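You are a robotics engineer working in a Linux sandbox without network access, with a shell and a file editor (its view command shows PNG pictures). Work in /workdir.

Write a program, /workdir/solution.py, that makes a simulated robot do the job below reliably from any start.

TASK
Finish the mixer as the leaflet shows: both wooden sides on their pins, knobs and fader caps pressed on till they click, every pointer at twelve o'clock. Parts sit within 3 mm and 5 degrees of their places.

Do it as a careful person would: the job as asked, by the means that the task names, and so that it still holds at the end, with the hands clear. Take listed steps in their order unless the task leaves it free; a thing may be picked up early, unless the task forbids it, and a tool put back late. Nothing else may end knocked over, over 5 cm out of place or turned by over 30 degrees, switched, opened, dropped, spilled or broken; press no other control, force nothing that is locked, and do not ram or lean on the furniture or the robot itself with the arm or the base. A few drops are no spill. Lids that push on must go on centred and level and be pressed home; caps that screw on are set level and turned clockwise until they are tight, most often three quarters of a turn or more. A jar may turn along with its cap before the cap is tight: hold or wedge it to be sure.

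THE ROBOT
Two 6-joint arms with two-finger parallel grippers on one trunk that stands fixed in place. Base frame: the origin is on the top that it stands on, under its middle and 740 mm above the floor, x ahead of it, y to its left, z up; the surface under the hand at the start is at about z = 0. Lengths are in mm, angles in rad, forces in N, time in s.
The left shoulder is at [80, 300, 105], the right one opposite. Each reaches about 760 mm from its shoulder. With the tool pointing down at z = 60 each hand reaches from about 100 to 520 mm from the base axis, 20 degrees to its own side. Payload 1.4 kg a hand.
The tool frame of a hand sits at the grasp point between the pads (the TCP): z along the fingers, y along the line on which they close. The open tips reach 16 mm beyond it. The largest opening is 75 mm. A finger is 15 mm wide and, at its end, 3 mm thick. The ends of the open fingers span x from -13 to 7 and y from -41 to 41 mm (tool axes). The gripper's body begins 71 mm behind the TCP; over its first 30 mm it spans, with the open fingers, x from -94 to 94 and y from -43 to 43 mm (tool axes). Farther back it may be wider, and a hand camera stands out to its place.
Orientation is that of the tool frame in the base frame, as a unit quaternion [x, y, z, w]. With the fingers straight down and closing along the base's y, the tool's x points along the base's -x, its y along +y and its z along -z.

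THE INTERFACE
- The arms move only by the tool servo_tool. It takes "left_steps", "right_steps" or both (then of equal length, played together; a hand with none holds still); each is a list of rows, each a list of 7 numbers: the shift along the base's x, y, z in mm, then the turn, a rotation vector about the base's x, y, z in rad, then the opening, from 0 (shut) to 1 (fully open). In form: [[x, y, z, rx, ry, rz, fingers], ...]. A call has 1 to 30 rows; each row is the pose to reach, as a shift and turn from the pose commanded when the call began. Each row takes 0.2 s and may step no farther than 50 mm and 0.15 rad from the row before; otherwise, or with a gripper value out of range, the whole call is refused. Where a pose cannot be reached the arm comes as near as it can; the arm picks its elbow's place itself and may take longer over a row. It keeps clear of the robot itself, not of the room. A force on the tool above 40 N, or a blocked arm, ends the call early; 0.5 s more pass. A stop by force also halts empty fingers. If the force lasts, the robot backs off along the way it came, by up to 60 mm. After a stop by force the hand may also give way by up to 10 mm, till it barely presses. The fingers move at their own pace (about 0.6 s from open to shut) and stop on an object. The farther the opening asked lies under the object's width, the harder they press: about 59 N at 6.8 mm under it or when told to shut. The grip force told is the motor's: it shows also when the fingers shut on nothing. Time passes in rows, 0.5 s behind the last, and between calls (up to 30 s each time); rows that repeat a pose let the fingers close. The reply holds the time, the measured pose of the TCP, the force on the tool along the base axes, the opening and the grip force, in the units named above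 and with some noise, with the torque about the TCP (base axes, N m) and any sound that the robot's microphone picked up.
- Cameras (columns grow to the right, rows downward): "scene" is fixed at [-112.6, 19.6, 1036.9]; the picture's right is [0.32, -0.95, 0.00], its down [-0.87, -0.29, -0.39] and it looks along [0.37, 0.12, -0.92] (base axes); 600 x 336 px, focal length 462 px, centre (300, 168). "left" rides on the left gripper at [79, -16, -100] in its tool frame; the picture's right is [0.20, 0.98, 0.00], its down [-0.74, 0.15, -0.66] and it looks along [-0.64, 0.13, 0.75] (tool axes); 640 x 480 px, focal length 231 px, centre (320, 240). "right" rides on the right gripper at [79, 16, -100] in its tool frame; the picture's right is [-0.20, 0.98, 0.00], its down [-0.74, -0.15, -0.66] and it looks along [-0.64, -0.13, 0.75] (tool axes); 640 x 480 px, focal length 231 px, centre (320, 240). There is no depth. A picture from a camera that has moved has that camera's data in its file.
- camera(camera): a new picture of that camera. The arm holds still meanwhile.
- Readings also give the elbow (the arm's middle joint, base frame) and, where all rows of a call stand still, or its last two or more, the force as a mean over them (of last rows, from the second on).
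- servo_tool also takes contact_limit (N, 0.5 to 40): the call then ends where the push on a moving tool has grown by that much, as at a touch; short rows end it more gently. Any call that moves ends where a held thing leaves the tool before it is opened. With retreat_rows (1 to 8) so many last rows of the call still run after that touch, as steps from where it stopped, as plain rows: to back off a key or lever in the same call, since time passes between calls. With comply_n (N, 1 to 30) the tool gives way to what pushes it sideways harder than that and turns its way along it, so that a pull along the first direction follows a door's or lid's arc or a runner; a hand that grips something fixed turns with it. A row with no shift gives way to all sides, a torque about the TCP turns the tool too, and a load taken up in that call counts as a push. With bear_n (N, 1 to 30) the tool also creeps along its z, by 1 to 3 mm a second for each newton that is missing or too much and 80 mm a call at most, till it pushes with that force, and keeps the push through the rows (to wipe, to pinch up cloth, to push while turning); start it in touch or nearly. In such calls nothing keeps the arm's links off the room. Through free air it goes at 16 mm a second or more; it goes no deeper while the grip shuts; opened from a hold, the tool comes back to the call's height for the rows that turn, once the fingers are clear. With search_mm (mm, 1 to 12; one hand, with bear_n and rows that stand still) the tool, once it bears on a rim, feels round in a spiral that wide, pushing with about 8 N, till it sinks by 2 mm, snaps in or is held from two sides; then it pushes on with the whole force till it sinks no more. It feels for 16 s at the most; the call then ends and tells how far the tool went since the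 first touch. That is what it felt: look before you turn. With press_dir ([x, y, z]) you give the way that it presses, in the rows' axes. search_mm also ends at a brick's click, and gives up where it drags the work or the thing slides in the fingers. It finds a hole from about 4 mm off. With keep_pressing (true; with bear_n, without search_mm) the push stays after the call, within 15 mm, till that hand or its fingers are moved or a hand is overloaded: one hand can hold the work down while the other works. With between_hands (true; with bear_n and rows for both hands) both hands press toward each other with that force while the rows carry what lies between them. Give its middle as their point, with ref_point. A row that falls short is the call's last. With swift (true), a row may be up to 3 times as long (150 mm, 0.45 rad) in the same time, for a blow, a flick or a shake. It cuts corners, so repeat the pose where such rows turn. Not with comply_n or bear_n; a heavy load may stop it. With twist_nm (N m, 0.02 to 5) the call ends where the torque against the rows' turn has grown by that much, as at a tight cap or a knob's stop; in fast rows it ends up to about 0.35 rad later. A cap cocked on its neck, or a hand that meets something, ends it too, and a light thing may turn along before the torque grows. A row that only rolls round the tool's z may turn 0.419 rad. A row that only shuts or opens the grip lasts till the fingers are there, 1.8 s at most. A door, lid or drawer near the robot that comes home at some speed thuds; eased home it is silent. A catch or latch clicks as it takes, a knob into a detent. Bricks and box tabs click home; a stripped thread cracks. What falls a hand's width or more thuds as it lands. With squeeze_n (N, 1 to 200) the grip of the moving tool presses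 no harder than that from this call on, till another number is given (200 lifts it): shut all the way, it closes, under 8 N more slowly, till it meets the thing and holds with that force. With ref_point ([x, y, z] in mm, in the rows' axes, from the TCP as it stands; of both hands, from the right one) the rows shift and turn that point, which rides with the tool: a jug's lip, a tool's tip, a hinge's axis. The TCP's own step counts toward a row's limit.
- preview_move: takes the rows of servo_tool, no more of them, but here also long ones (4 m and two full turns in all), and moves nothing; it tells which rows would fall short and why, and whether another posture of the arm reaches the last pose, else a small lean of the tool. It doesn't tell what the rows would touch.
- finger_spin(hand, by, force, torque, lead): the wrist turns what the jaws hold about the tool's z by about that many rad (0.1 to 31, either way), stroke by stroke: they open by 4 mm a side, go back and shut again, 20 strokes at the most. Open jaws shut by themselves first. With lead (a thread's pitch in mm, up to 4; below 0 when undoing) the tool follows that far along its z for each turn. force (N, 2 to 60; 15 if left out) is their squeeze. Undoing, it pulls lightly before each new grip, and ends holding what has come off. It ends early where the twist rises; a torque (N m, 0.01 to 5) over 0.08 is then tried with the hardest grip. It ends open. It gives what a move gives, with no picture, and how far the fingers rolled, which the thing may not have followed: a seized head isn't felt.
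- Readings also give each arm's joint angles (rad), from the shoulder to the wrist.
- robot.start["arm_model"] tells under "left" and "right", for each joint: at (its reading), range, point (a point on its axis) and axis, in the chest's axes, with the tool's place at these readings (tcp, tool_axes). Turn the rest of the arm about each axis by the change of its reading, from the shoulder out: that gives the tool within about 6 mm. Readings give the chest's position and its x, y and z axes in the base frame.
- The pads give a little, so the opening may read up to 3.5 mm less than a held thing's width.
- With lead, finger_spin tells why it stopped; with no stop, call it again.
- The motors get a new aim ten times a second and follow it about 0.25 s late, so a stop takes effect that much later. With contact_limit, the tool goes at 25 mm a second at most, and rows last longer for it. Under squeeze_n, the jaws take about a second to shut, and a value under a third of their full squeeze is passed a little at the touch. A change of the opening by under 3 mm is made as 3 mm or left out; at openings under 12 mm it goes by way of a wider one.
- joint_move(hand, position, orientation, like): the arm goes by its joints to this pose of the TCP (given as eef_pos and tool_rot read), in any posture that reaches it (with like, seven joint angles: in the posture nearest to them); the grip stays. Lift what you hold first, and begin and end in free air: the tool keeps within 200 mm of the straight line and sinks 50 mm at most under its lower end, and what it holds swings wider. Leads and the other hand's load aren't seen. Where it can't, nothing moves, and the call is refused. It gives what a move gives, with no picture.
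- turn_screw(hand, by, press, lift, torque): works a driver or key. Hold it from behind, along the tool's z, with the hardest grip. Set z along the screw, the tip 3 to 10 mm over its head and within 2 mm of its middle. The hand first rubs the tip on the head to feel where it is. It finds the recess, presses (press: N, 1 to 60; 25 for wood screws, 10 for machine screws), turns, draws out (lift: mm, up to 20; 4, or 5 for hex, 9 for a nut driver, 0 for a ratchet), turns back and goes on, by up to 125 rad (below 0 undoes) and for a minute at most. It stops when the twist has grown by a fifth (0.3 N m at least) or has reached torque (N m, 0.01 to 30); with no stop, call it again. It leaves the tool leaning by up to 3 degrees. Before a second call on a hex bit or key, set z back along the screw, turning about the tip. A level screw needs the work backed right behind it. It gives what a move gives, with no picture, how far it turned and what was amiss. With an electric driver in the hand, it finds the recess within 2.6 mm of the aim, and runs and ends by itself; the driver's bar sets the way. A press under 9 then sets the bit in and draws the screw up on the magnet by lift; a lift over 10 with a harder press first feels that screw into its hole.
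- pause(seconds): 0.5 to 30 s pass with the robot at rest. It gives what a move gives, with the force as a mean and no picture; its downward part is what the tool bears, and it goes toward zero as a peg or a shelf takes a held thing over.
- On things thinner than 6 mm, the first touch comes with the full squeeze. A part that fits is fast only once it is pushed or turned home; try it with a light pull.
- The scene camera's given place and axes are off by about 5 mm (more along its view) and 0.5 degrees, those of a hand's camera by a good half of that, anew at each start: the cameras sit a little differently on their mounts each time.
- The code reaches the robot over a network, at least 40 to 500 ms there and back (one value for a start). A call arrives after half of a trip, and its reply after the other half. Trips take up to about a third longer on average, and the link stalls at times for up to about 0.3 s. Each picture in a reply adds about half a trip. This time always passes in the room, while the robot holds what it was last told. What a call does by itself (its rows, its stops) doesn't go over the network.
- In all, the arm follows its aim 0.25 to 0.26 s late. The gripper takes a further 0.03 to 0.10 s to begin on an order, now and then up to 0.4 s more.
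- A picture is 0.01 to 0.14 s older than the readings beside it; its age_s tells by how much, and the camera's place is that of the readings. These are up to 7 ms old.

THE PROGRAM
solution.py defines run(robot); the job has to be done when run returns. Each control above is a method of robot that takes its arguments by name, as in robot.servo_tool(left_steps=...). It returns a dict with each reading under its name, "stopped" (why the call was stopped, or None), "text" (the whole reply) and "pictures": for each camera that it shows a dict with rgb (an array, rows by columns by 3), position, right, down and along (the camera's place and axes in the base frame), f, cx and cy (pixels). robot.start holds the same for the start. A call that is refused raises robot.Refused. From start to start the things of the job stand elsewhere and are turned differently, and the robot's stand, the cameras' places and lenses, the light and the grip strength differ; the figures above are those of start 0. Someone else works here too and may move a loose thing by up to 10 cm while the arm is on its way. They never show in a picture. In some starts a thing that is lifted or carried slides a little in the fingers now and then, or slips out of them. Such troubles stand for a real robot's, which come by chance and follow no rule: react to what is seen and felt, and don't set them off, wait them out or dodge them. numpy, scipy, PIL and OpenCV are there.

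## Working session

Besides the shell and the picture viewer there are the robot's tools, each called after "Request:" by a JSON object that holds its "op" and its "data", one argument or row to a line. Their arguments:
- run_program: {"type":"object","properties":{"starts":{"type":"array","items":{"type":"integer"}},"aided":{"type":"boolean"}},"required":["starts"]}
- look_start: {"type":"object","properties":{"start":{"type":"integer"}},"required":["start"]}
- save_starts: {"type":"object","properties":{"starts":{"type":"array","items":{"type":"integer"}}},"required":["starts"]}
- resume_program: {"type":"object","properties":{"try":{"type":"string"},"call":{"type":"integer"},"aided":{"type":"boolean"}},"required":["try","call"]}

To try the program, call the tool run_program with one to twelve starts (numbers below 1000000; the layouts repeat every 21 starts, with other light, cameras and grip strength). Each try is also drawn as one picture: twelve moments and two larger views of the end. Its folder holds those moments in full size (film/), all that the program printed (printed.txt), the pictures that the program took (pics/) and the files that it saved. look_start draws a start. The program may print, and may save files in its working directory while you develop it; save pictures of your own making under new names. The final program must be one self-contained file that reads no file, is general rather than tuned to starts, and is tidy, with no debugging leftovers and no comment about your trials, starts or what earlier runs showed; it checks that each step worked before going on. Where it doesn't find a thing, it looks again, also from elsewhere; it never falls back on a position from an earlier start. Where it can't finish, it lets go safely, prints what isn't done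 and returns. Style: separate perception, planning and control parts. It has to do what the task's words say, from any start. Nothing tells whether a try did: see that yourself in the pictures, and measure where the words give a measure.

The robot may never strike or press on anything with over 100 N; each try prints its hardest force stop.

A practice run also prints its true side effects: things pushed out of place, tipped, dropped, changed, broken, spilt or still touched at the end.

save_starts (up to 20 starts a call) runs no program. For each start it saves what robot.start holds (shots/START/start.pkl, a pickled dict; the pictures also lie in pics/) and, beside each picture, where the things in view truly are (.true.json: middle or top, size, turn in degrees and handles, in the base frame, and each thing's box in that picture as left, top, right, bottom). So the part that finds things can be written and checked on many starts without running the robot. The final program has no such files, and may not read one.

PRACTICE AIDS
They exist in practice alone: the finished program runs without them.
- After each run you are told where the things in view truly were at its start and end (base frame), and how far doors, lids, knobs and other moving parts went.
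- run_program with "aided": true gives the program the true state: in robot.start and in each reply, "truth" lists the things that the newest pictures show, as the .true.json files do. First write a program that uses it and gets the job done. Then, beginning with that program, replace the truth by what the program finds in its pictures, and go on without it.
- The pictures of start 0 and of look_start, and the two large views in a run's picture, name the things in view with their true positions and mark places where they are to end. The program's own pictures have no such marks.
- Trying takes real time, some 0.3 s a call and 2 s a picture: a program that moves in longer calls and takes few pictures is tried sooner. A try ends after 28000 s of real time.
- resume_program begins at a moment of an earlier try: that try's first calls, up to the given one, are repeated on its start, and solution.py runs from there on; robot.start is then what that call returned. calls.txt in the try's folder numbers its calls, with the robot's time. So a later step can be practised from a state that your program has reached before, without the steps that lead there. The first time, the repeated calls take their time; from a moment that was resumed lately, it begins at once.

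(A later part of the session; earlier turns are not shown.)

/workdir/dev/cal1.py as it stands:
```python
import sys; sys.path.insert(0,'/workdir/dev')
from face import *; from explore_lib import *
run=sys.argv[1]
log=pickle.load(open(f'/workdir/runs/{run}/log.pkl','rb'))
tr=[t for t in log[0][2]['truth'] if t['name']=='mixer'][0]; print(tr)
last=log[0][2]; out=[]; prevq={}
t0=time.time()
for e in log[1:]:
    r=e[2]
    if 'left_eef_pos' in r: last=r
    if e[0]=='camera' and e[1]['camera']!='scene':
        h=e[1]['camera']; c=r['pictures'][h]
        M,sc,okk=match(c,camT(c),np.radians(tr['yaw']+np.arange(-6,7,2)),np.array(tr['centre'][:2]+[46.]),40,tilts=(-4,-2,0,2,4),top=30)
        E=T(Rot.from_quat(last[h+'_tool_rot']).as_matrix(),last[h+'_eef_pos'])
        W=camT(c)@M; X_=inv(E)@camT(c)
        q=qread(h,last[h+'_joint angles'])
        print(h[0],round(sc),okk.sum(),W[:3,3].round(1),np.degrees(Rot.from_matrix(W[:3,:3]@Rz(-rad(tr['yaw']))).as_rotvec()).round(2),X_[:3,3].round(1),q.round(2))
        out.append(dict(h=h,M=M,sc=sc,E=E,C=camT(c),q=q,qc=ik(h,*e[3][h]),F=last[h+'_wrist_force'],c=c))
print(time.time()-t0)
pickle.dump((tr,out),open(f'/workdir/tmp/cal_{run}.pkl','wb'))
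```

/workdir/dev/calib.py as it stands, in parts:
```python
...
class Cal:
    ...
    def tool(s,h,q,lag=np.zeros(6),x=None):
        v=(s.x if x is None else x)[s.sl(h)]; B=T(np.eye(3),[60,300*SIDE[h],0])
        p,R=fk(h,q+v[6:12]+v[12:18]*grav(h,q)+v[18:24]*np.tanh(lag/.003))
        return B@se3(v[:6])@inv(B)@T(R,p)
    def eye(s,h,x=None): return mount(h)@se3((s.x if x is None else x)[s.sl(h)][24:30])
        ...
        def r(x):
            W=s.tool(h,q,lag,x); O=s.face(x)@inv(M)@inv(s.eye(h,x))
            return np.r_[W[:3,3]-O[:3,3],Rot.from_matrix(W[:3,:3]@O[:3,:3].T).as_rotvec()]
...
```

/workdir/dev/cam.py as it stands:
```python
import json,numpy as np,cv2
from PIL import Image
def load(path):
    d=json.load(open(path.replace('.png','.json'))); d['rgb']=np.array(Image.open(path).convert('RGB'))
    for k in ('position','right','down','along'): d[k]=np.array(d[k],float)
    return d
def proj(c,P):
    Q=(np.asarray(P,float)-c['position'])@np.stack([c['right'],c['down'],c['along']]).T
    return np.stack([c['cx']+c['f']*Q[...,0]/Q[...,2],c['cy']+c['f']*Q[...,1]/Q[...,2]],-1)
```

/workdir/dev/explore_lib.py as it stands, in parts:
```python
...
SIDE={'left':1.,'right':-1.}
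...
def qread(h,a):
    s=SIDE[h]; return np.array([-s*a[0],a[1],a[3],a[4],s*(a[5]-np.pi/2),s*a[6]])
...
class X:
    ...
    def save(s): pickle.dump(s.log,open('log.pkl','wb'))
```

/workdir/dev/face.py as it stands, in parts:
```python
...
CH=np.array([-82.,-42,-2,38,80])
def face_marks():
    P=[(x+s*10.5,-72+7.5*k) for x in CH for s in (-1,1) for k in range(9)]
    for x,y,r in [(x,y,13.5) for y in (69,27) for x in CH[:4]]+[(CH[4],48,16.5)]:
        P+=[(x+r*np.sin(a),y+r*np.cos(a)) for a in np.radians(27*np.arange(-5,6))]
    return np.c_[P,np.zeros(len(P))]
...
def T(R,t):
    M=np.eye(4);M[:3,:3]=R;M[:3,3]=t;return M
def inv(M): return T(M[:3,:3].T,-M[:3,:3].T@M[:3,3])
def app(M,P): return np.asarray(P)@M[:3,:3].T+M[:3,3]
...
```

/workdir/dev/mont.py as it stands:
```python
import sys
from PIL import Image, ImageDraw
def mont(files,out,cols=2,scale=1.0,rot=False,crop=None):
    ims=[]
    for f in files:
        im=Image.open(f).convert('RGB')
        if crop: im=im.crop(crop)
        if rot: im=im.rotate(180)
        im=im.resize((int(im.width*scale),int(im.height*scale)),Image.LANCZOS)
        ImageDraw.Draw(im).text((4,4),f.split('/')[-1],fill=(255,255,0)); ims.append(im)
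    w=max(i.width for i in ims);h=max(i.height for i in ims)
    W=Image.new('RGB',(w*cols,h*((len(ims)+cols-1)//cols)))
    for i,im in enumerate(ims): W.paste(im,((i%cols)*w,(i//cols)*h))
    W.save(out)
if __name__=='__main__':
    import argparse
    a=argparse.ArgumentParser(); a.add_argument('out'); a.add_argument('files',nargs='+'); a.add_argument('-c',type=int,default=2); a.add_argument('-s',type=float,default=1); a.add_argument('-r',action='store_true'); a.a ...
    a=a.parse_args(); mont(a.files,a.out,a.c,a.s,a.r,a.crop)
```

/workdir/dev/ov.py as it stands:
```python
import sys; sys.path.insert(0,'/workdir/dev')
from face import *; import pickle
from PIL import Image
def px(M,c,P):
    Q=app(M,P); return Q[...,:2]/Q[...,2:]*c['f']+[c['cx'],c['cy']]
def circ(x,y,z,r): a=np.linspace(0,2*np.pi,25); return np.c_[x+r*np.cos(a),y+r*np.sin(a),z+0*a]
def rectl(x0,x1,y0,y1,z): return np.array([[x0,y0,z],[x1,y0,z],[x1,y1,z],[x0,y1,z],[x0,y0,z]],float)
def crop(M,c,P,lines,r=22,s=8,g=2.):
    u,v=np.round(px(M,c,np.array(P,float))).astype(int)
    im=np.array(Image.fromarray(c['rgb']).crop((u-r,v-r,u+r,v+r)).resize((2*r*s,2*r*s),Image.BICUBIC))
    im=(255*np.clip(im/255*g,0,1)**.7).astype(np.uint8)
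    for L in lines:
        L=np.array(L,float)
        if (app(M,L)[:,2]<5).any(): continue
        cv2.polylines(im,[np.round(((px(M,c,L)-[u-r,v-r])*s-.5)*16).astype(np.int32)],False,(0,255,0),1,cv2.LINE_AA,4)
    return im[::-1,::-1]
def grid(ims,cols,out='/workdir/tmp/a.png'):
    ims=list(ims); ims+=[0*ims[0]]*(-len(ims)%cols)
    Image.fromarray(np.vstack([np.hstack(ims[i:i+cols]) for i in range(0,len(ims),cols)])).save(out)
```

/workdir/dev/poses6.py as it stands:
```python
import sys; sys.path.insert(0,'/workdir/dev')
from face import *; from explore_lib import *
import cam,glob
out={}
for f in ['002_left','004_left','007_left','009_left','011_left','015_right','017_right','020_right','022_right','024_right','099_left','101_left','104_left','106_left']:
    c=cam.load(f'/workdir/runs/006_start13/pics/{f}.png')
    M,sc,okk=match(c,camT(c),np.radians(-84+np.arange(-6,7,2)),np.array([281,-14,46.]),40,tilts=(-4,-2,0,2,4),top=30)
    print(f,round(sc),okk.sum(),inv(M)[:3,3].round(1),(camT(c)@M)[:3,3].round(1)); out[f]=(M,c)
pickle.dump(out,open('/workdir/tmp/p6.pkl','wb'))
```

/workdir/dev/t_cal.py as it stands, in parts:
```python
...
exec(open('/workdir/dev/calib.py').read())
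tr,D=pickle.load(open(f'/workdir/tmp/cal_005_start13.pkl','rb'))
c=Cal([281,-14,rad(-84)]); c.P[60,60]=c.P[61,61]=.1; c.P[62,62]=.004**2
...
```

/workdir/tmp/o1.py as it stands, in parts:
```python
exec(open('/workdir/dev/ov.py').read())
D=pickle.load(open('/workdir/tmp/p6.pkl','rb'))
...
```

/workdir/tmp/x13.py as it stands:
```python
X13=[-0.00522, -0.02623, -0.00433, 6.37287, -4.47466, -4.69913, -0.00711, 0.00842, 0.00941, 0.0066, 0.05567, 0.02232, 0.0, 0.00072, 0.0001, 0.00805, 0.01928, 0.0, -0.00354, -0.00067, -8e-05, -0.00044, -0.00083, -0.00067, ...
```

View /workdir/tmp/a.png

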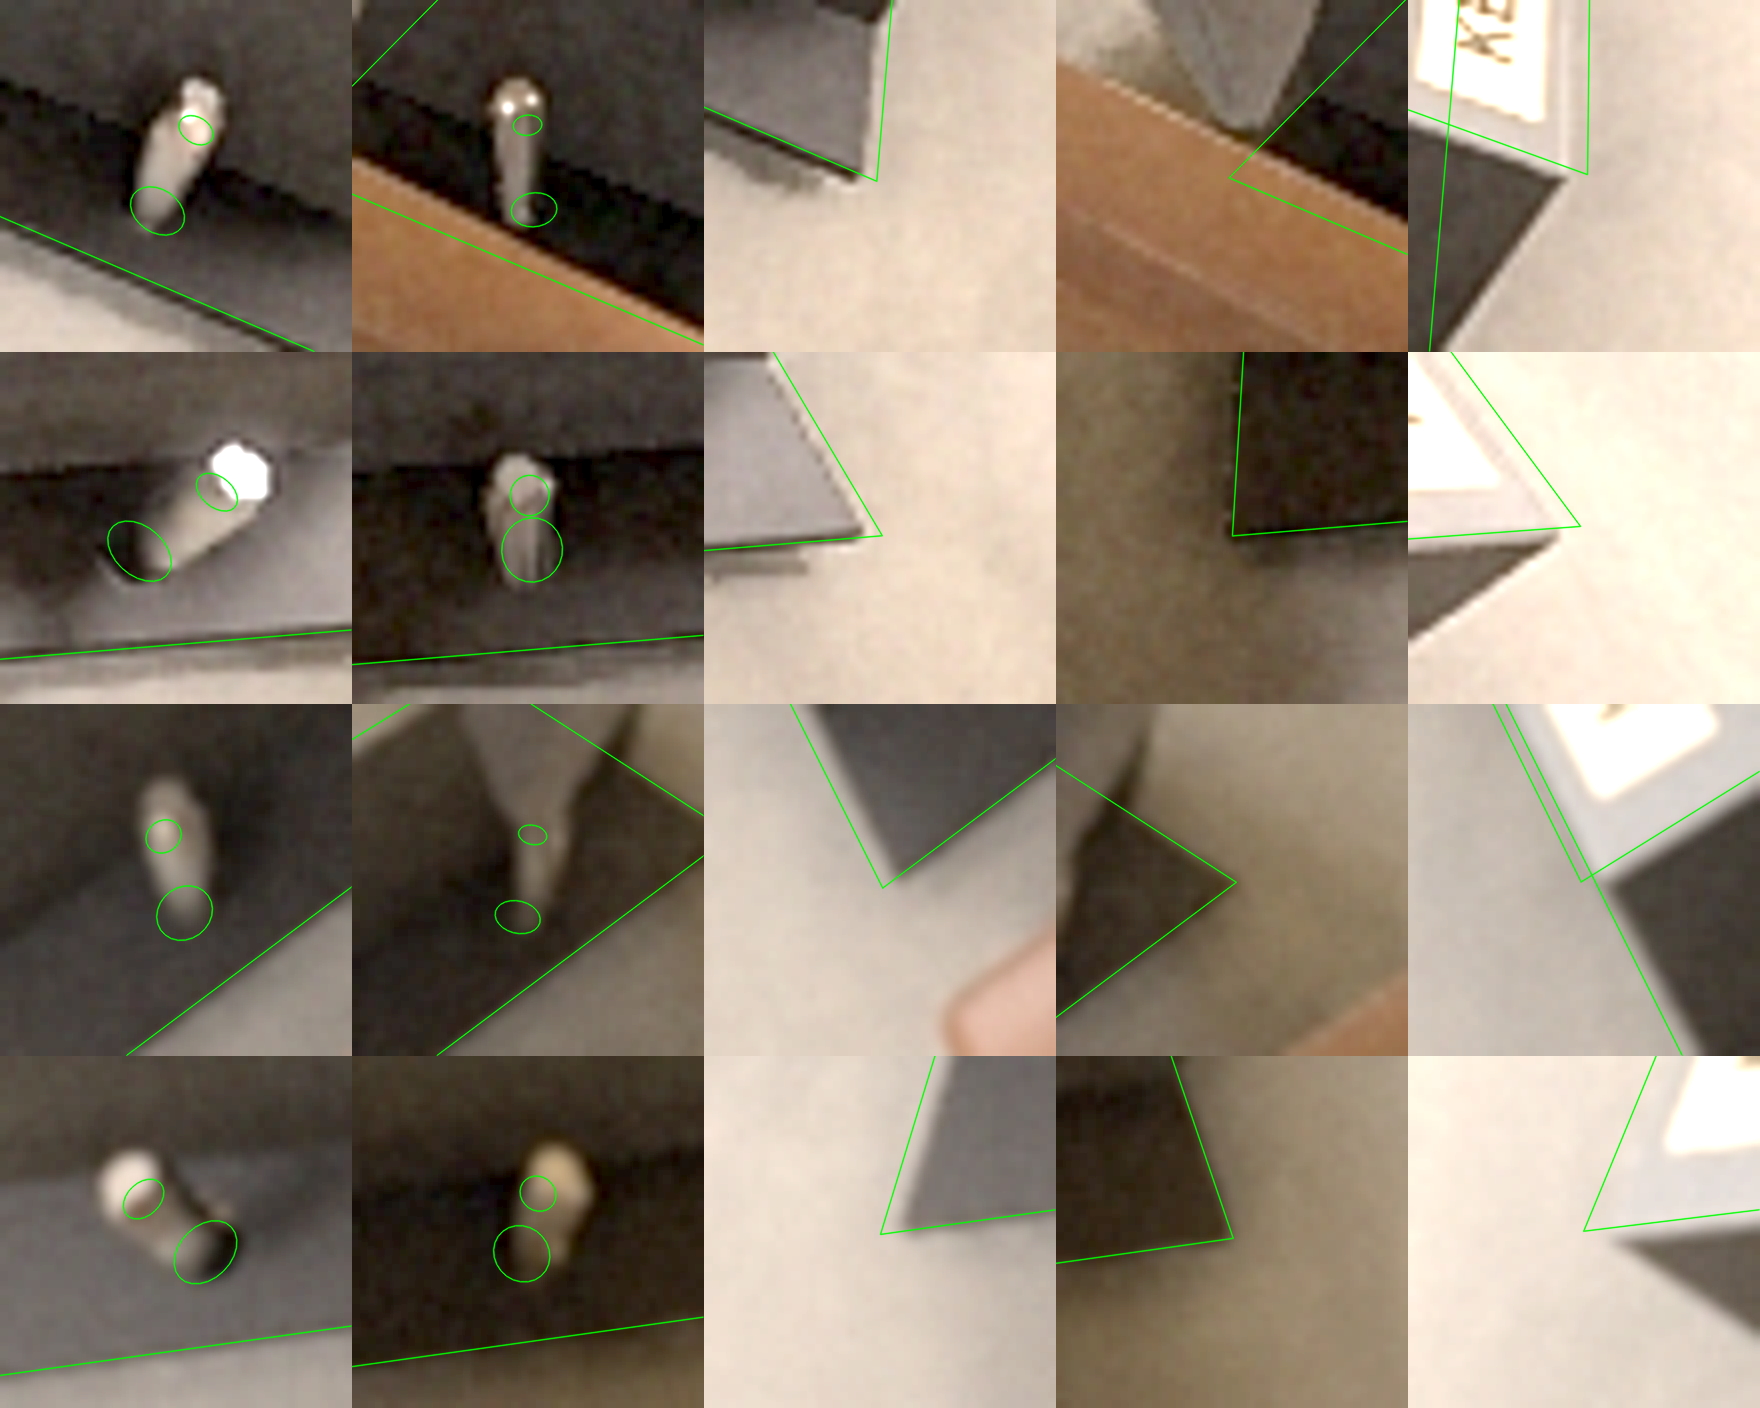

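```bash
cd /workdir; cat > tmp/o2.py <<'E'
exec(open('/workdir/dev/ov.py').read())
from scipy.optimize import least_squares
import cam
D=pickle.load(open('/workdir/tmp/p6.pkl','rb'))
tr,D5=pickle.load(open('/workdir/tmp/cal_005_start13.pkl','rb'))
V=[v for k,v in D.items() if k[:3] not in ('015','002')]+[(d['M'],d['c']) for d in D5]
def edge(A,B,n,rng=3.5):
    # offset along n (mm) of the strongest edge, per view
    out=[]
    for M,c in V:
        g=c['rgb'].astype(np.float32).mean(2); o=np.arange(-rng,rng,.1)
        P=np.linspace(A,B,30)[:,None]+o[None,:,None]*np.array(n)
        if (app(M,P)[...,2]<20).any(): continue
        uv=(px(M,c,P)-.5).astype(np.float32)
        if uv.min()<1 or uv[...,0].max()>638 or uv[...,1].max()>478: continue
        pr=ndimage.map_coordinates(g,[uv[...,1],uv[...,0]],order=3); d=np.abs(ndimage.gaussian_filter1d(np.median(pr,0),2,order=1))
        k=d.argmax()
        if d[k]>.6 and 2<k<len(o)-3: out.append((o[k],inv(M)[:3,3]))
    return out
def fitz(name,A,B,n):
    e=edge(A,B,n); ax=int(np.abs(n).argmax()); o=np.array([a for a,_ in e])+A[ax]; C=np.array([b for _,b in e])
    f=lambda v:C[:,ax]+(v[0]-C[:,ax])*(C[:,2]-A[2])/(C[:,2]-v[1])-o
    s=least_squares(f,[A[ax],A[2]],loss='cauchy',f_scale=.2); print(name,len(e),s.x.round(2),np.median(abs(s.fun)).round(2),'median',np.median(o).round(2),(abs(s.fun)<.4).sum())
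fitz('face front',[-80,-94,0],[80,-94,0],[0,1,0]); fitz('face back',[-80,96,0],[80,96,0],[0,1,0])
fitz('face left',[-105,-80,0],[-105,0,0],[1,0,0]); fitz('face right',[105,-80,0],[105,0,0],[1,0,0])
fitz('base left',[-122.5,-85,-43],[-122.5,-20,-43],[1,0,0]); fitz('base right',[122.5,-85,-43],[122.5,-20,-43],[1,0,0])
fitz('base frontL',[-120,-94,-43],[-112,-94,-43],[0,1,0]);fitz('base frontR',[120,-94,-43],[112,-94,-43],[0,1,0])
fitz('base backL',[-120,96,-43],[-112,96,-43],[0,1,0]);fitz('base backR',[120,96,-43],[112,96,-43],[0,1,0])
zl=-43;zt=-20;X=114;y0=1
L=[rectl(-105,105,-95+y0,95+y0,0),rectl(-122.5,122.5,-95+y0,95+y0,zl)]
for sx in(-1,1):
    for sy in (-1,1): L+=[circ(sx*X,sy*60+y0,zl,3),circ(sx*X,sy*60+y0,zt,1.5)]
for x,y in [(x,y) for y in (69,27) for x in CH[:4]]+[(80,48)]: L+=[circ(x,y,1.5,3),circ(x,y,15,1.6)]
ims=[]
for f,s in (('004_left',-1),('009_left',-1),('017_right',1),('022_right',1)):
    M,c=D[f]
    ims+=[crop(M,c,P,L) for P in ([s*X,-60,-35],[s*X,60,-35],[s*122,-95,zl],[s*81,27 if s<0 else 48,8],[s*104,-95,0])]
grid(ims,5)
E
python3 tmp/o2.py
```

```text
face front 29 [-92.92  -2.28] 0.72 median -91.0 7
face back 35 [95.39 -0.25] 0.27 median 95.2 19
face left 32 [-104.88   -0.61] 0.12 median -104.95 23
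face right 39 [104.98  -0.56] 0.27 median 104.4 25
base left 20 [-122.76  -43.16] 0.95 median -122.6 7
base right 16 [122.15 -44.51] 0.11 median 122.5 12
base frontL 27 [-93.97 -42.4 ] 0.13 median -94.2 17
base frontR 26 [-93.97 -43.28] 0.3 median -94.0 15
base backL 34 [ 95.96 -42.68] 0.15 median 96.15 23
base backR 21 [ 95.53 -42.55] 0.21 median 95.8 12
```

View /workdir/tmp/a.png

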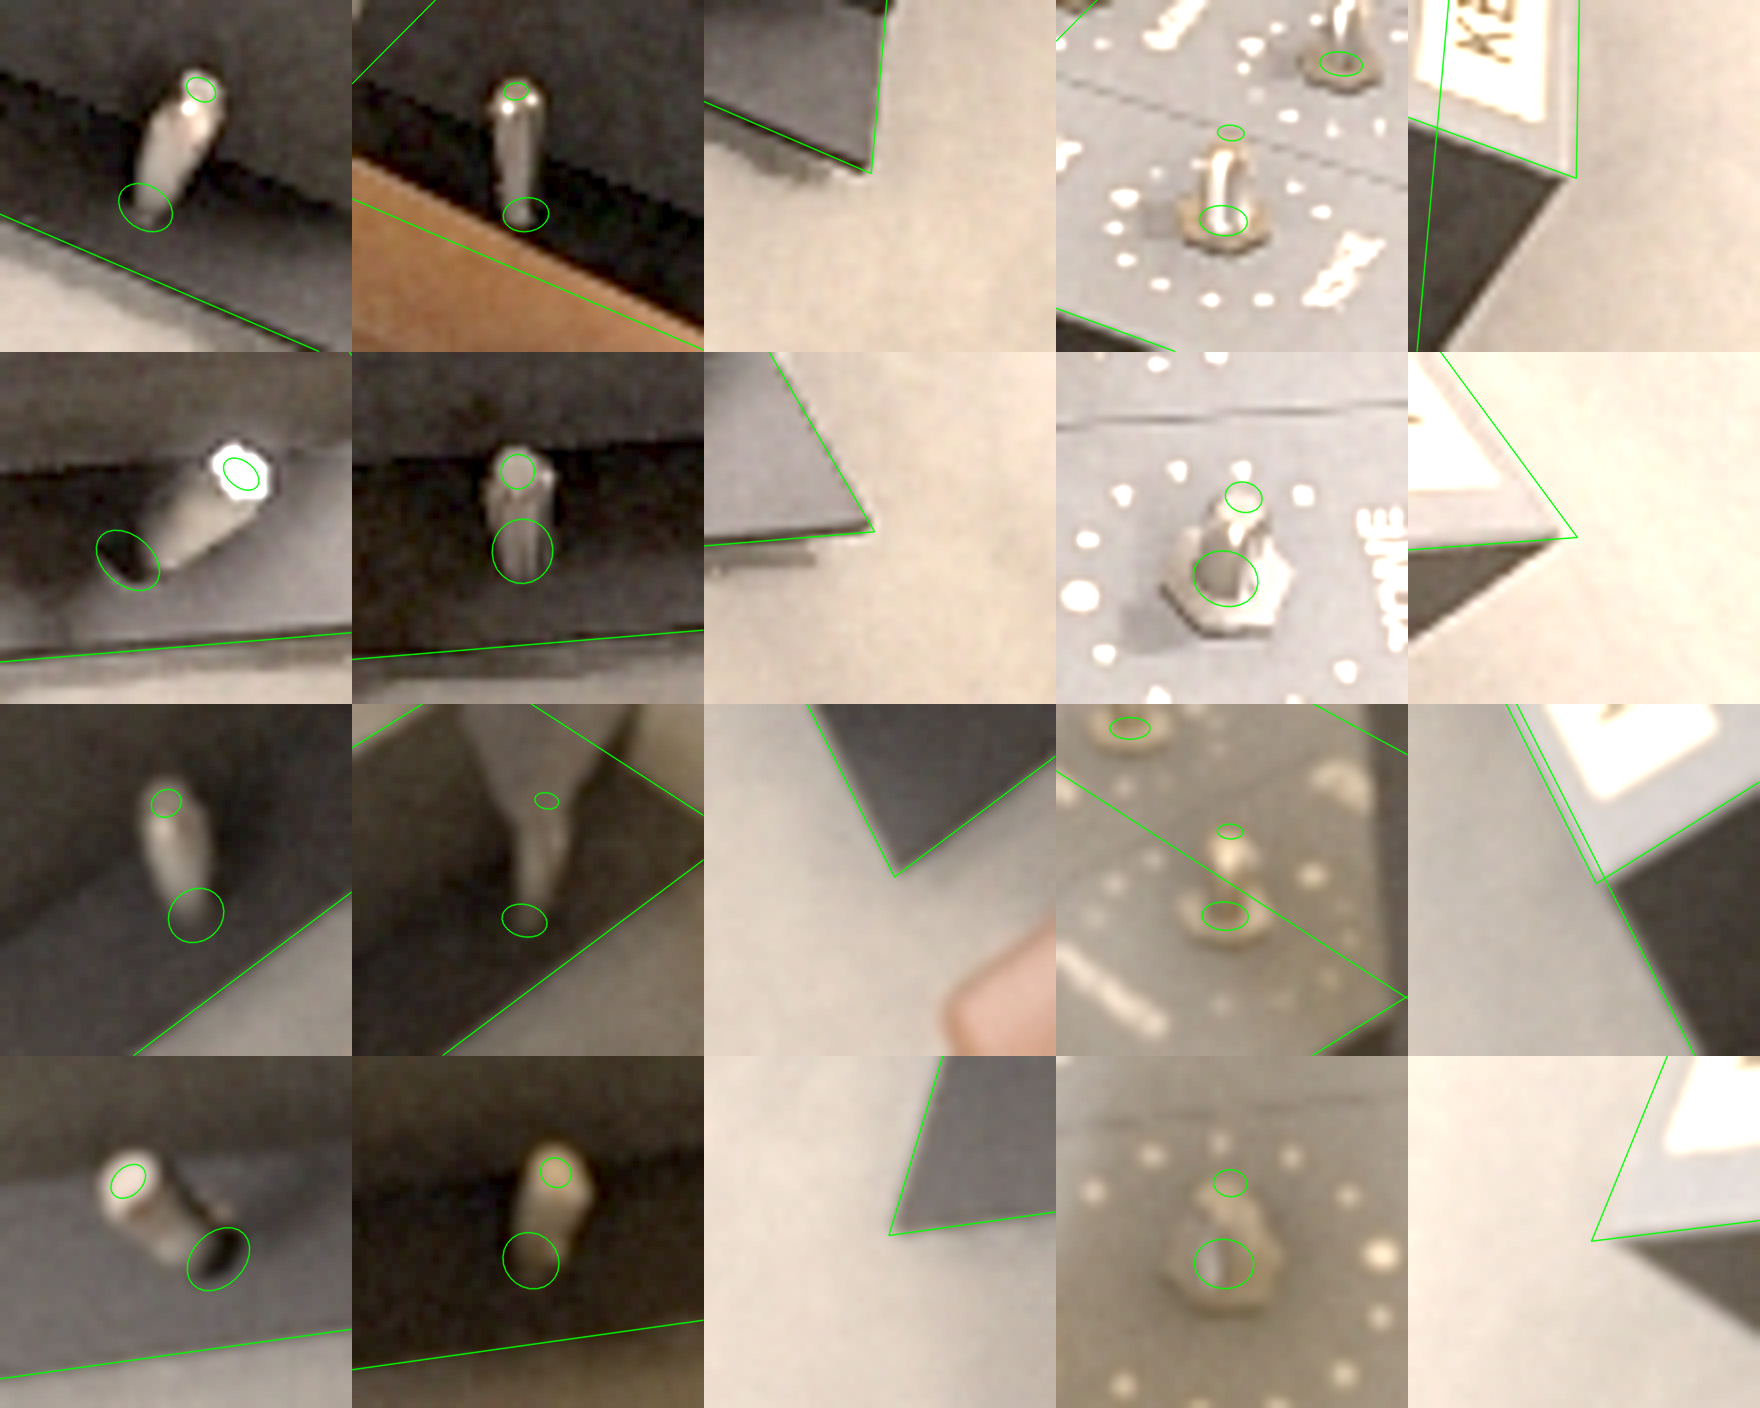

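```bash
cd /workdir; python3 - <<'E'
from PIL import Image, ImageDraw
import numpy as np
P='/workdir/runs/006_start13/pics/'
def c(f,box,s,g=2.2,rot=False): 
    im=Image.open(P+f).crop(box); im=im.resize((im.width*s,im.height*s),Image.BICUBIC)
    im=Image.fromarray((255*np.clip(np.array(im)/255*g,0,1)**.8).astype(np.uint8)); d=ImageDraw.Draw(im)
    for u in range(-(-box[0]//20)*20,box[2],20):
        d.text(((u-box[0])*s,0),str(u),fill=(255,0,0))
        for v in range(-(-box[1]//20)*20,box[3],20):
            d.ellipse(((u-box[0])*s-1,(v-box[1])*s-1,(u-box[0])*s+1,(v-box[1])*s+1),fill=(255,0,0)); d.text((0,(v-box[1])*s),str(v),fill=(255,0,0))
    return im
W=Image.new('RGB',(1900,1440))
W.paste(c('011_left.png',(110,180,520,420),3),(0,0)); W.paste(c('040_left.png',(110,180,520,420),3),(0,720)); W.paste(c('052_right.png',(270,10,490,370),3),(1240,0))
W.save('/workdir/tmp/a.png')
E
```

```text
(no output)
```

View /workdir/tmp/a.png

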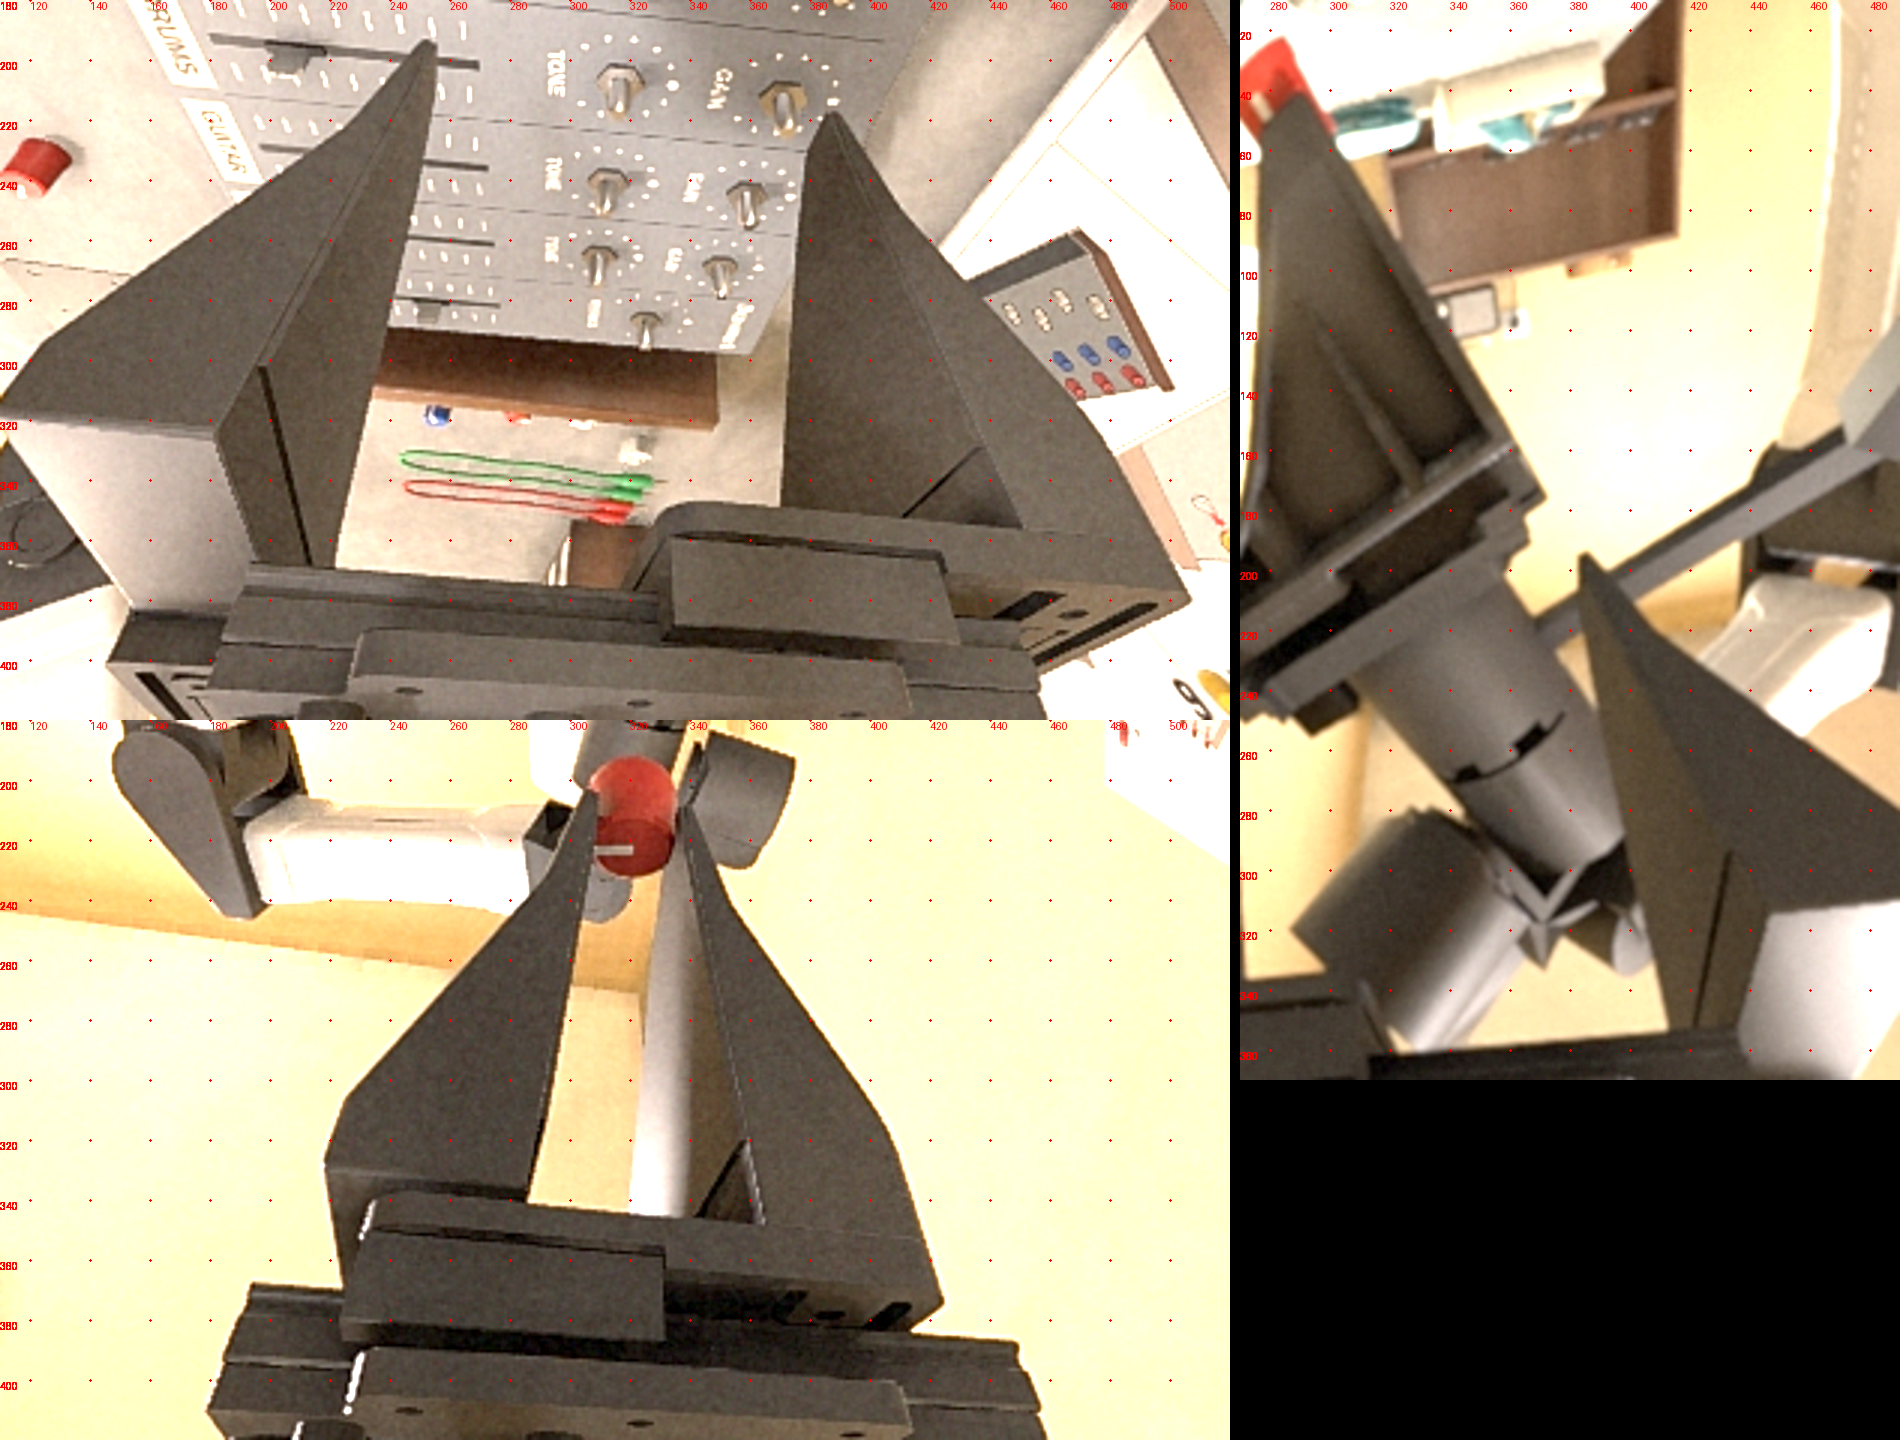

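```bash
cd /workdir; cat > tmp/tri.py <<'E'
import sys; sys.path.insert(0,'/workdir/dev')
from face import *; from explore_lib import *
exec(open('/workdir/dev/calib.py').read()); exec(open('/workdir/tmp/x13.py').read())
cal=Cal([0,0,0]); cal.x=np.array(X13); E=cal.eye('left')
def ray(uv): return E[:3,:3]@np.r_[(np.array(uv)-[320,240])/231.1,1]
def tri(a,b,s):
    o1=E[:3,3]-[0,s*37.5,0]; o2=E[:3,3]-[0,s*7.75,0]; d1,d2=ray(a),ray(b)
    t=np.linalg.lstsq(np.c_[d1,-d2],o2-o1,rcond=None)[0]; return ((o1+t[0]*d1+o2+t[1]*d2)/2).round(1),np.linalg.norm(o1+t[0]*d1-o2-t[1]*d2).round(1)
for n,a,b,s in [('tip',(253.5,193.5),(307,203),-1),('knee',(226,224),(291,235),-1),('sh',(124,295),(225,305),-1),('corner',(108,318),(218,328),-1),('inner',(181,323),(286,334),-1),
  ('tip',(388,217.5),(338,208.5),1),('knee',(406,249),(351,239),1),('sh',(476,322),(406,314),1),('corner',(507,380),(425,373),1),('in',(436,329),(359,319),1)]: print(n,s,*tri(a,b,s))
# side view of the left hand from the right camera
log=pickle.load(open('/workdir/runs/006_start13/log.pkl','rb')); last=None; k=0
for e in log[1:]:
    if 'left_eef_pos' in e[2]: last=e[2]
    if e[0]=='camera' and e[1]['camera']=='right':
        k+=1
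        if k==9:
            W={h:cal.tool(h,qread(h,last[h+'_joint angles'])) for h in SIDE}; C=inv(W['left'])@W['right']@cal.eye('right'); print(C[:3,3])
            for n,uv,y in [('tip',(288,43),-9),('tipback',(277,58),-9),('back1',(274,160),-25),('front',(360,158),-30),('frontbody',(371,175),-40),('rail',(367,188),-40),('backbody',(270,210),-40),('back2',(294,255),-40),('motor',(310,238),0),('motor',(360,205),0),('cam',(490,150),-16),('camarm',(368,220),-16)]:
                d=C[:3,:3]@np.r_[(np.array(uv)-[320,240])/231.1,1]; print(n,(C[:3,3]+d*(y-C[1,3])/d[1]).round(1))
E
python3 tmp/tri.py; python3 dev/mont.py tmp/a.png runs/006_start13/pics/052_right.png runs/006_start13/pics/121_right.png --crop 100,80,420,480 -r -s 2.5
```

```text
tip -1 [ 5.3 -1.2 16. ] 0.0
knee -1 [  4.3  -7.4 -12.4] 0.3
sh -1 [  5.4 -25.  -54. ] 0.4
corner -1 [  5.2 -24.7 -61.6] 0.3
inner -1 [  7.9  -4.5 -62.5] 0.1
tip 1 [ 7.4  0.7 12.6] 0.0
knee 1 [ 4.3  6.9 -8.9] 0.6
sh 1 [  5.3  24.1 -48.8] 0.2
corner 1 [  4.1  25.1 -68.8] 0.0
in 1 [  5.1   5.  -53.3] 0.4
[   7.838 -189.771  -20.097]
tip [ 4.1 -9.  16.7]
tipback [-6.1 -9.  15.3]
back1 [-43.9 -25.  -28.7]
front [  5.2 -30.  -60.9]
frontbody [  5.7 -40.  -71.6]
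rail [ -0.8 -40.  -77.6]
backbody [-64.7 -40.  -52. ]
back2 [-75.6 -40.  -92.1]
motor [ -72.4    0.  -104.7]
motor [ -15.8    0.  -102.9]
cam [  81.2  -16.  -112.5]
camarm [ -15.3  -16.  -111.3]
```

View /workdir/runs/006_start13/pics/052_right.png

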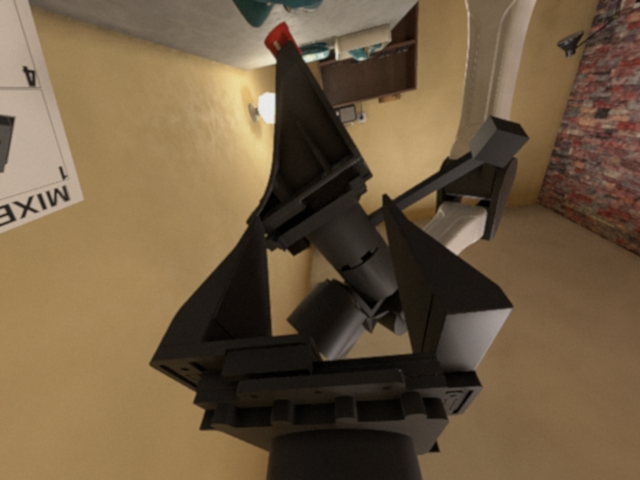

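```bash
cd /workdir; sed -i 's/-72+7.5\*k/-73+7.5*k/; s/for y in (69,27)/for y in (68,26)/; s/(CH\[4\],48,16.5)/(CH[4],47,16.5)/' dev/face.py; python3 dev/cal1.py 005_start13 > /dev/null; python3 dev/poses6.py >/dev/null
cat > dev/fit.py <<'E'
def ring(r,z,n=40):
    a=np.arange(n)*2*np.pi/n; return np.c_[r*np.cos(a),r*np.sin(a),np.full(n,z)]
def slab(a,b,z): return np.array([[a,b,z],[-a,b,z],[-a,-b,z],[a,-b,z]],float)
def proj(c,Q): return Q[...,:2]/Q[...,2:]*c['f']+[c['cx'],c['cy']]
def outline(V,M,c,gap=1.5):
    uv=proj(c,app(M,V)); i=cv2.convexHull(uv.astype(np.float32),returnPoints=False)[:,0]; j=np.roll(i,-1)
    d=uv[j]-uv[i]; L=np.linalg.norm(d,axis=1); cum=np.r_[0,np.cumsum(L)]
    s=np.arange(gap/2,cum[-1],gap); k=np.searchsorted(cum,s)-1; t=((s-cum[k])/L[k])[:,None]
    n=np.c_[d[k,1],-d[k,0]]/L[k,None]; P=V[i[k]]*(1-t)+V[j[k]]*t
    n*=np.sign(((uv[i[k]]-uv.mean(0))*n).sum(1))[:,None]
    return P,n
def sample(img,uv):
    uv=(uv-.5).astype(np.float32); return cv2.remap(img,uv[...,0],uv[...,1],cv2.INTER_CUBIC,borderMode=cv2.BORDER_REPLICATE)
def edges(img,uv,n,reach=2.5):
    o=np.arange(-reach-1,reach+1.01,.5); p=sample(img,uv[:,None]+o[None,:,None]*n[:,None])
    g=np.linalg.norm(p[:,2:]-p[:,:-2],axis=2); o=o[1:-1]
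    k=np.clip((g*np.exp(-(o/reach)**2/2)).argmax(1),1,len(o)-2); i=np.arange(len(k))
    a,b,c=g[i,k-1],g[i,k],g[i,k+1]
    return o[k]+.25*np.clip((a-c)/np.minimum(a-2*b+c,-1e-6),-2,2),b
def feat(rgb,wl=.35):
    f=rgb.astype(np.float32); return np.dstack([wl*f.mean(2),f[...,0]-f[...,1],f[...,2]-f[...,1]])
E
cat > tmp/f1.py <<'E'
exec(open('/workdir/dev/ov.py').read()); exec(open('/workdir/dev/fit.py').read())
from scipy.optimize import least_squares
np.set_printoptions(precision=2,suppress=True,linewidth=150)
D=pickle.load(open('/workdir/tmp/p6.pkl','rb')); tr,D5=pickle.load(open('/workdir/tmp/cal_005_start13.pkl','rb'))
V=[(v[0],v[1],k[4]) for k,v in D.items() if k[:3] not in ('015','002','099','101','104','106')]+[(d['M'],d['c'],d['h'][0]) for d in D5]
Wm=T(Rot.from_euler('z',-84,degrees=True).as_matrix(),[281,-14,48])
def knob(s): return np.vstack([ring(s[0],0),ring(s[1],s[2]-s[3]),ring(s[1]-s[3],s[2])])
def cap(s): return np.vstack([slab(s[0],s[1],0),slab(s[2],s[3],s[4]-.6),slab(s[2]-.6,s[3]-.6,s[4])])
def run(xy,yaw,shape,s0,free,wl,cam='l'):
    p=app(inv(Wm),[*xy,0]); x=np.r_[p,np.radians(yaw+84),s0]; views=[]
    pose=lambda x:T(Rot.from_euler('z',x[3]).as_matrix(),x[:3])
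    for M,c,h in V:
        Q=app(M,p+[0,0,9]); uv=proj(c,Q)
        if h==cam and Q[2]>0 and 30<uv[0]<610 and 30<uv[1]<190 and np.linalg.norm(Q)<330: views.append((M,c,feat(c['rgb'],wl)))
    if len(views)<2: return []
    for it in range(12):
        obs=[]
        for M,c,im in views:
            P,n=outline(shape(x[4:]),M@pose(x),c); uv=proj(c,app(M@pose(x),P)); o,g=edges(im,uv,n,4 if it<5 else 2)
            obs.append((uv+o[:,None]*n,n,np.clip(g/15,0,1)))
        def res(y):
            z=x.copy(); z[:4]=y[:4]; z[4:][free]=y[4:]; r=[]
            for (M,c,im),(q,n,w) in zip(views,obs):
                uv=proj(c,app(M@pose(z),shape(z[4:]))); r.append(w*((uv@n.T).max(0)-(q*n).sum(1)))
            return np.r_[np.concatenate(r),(y[4:]-np.array(s0)[free])*(3 if it<6 else .3),(y[3]-x[3])]
        s=least_squares(res,np.r_[x[:4],x[4:][free]],loss='cauchy',f_scale=.3); x[:4]=s.x[:4]; x[4:][free]=s.x[4:]
    print(xy,len(views),app(Wm,x[:3]),np.degrees(x[3]).round(1)-84,x[4:],np.median(abs(s.fun)).round(2))
    ims=[]
    for M,c,im in views[:3]:
        P,n=outline(shape(x[4:]),M@pose(x),c); ims.append(crop(M@pose(x),c,[0,0,9],[P],r=25,s=6,g=1.4))
    return ims
ims=[]
for xy in ((198,171),(195,225)): ims+=run(xy,0,knob,[8.5,7.7,18,.8],[0,1,2],.35)
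ims+=run((298,-243),0,knob,[11.5,10.7,18,.8],[0,1,2],.35,'r');ims+=run((377,-222),0,knob,[8.5,7.7,18,.8],[0,1,2],.35,'r')
ims+=run((327,213),-108,cap,[7,12,6.5,11.5,14],[0,1,2,3,4],.35);ims+=run((398,211),37,cap,[7,12,6.5,11.5,14],[0,1,2,3,4],1)
grid(ims,6)
E
python3 tmp/f1.py
```

```text
(198, 171) 4 [197.15 170.04   0.07] 13.700000000000003 [ 8.91  8.04 17.74  0.8 ] 0.1
(298, -243) 5 [ 299.13 -242.68    0.31] 8.700000000000003 [11.84 10.94 17.69  0.8 ] 0.17
(377, -222) 4 [ 378.08 -221.68    0.19] 1.7000000000000028 [ 8.64  7.71 17.93  0.8 ] 0.13
(327, 213) 11 [327. 213.   0.] -108.0 [ 7.  12.   6.5 11.5 14. ] 0.36
(398, 211) 8 [397.45 211.39   1.02] 41.7 [ 7.05 11.56  6.31 11.46 13.47] 0.29
```

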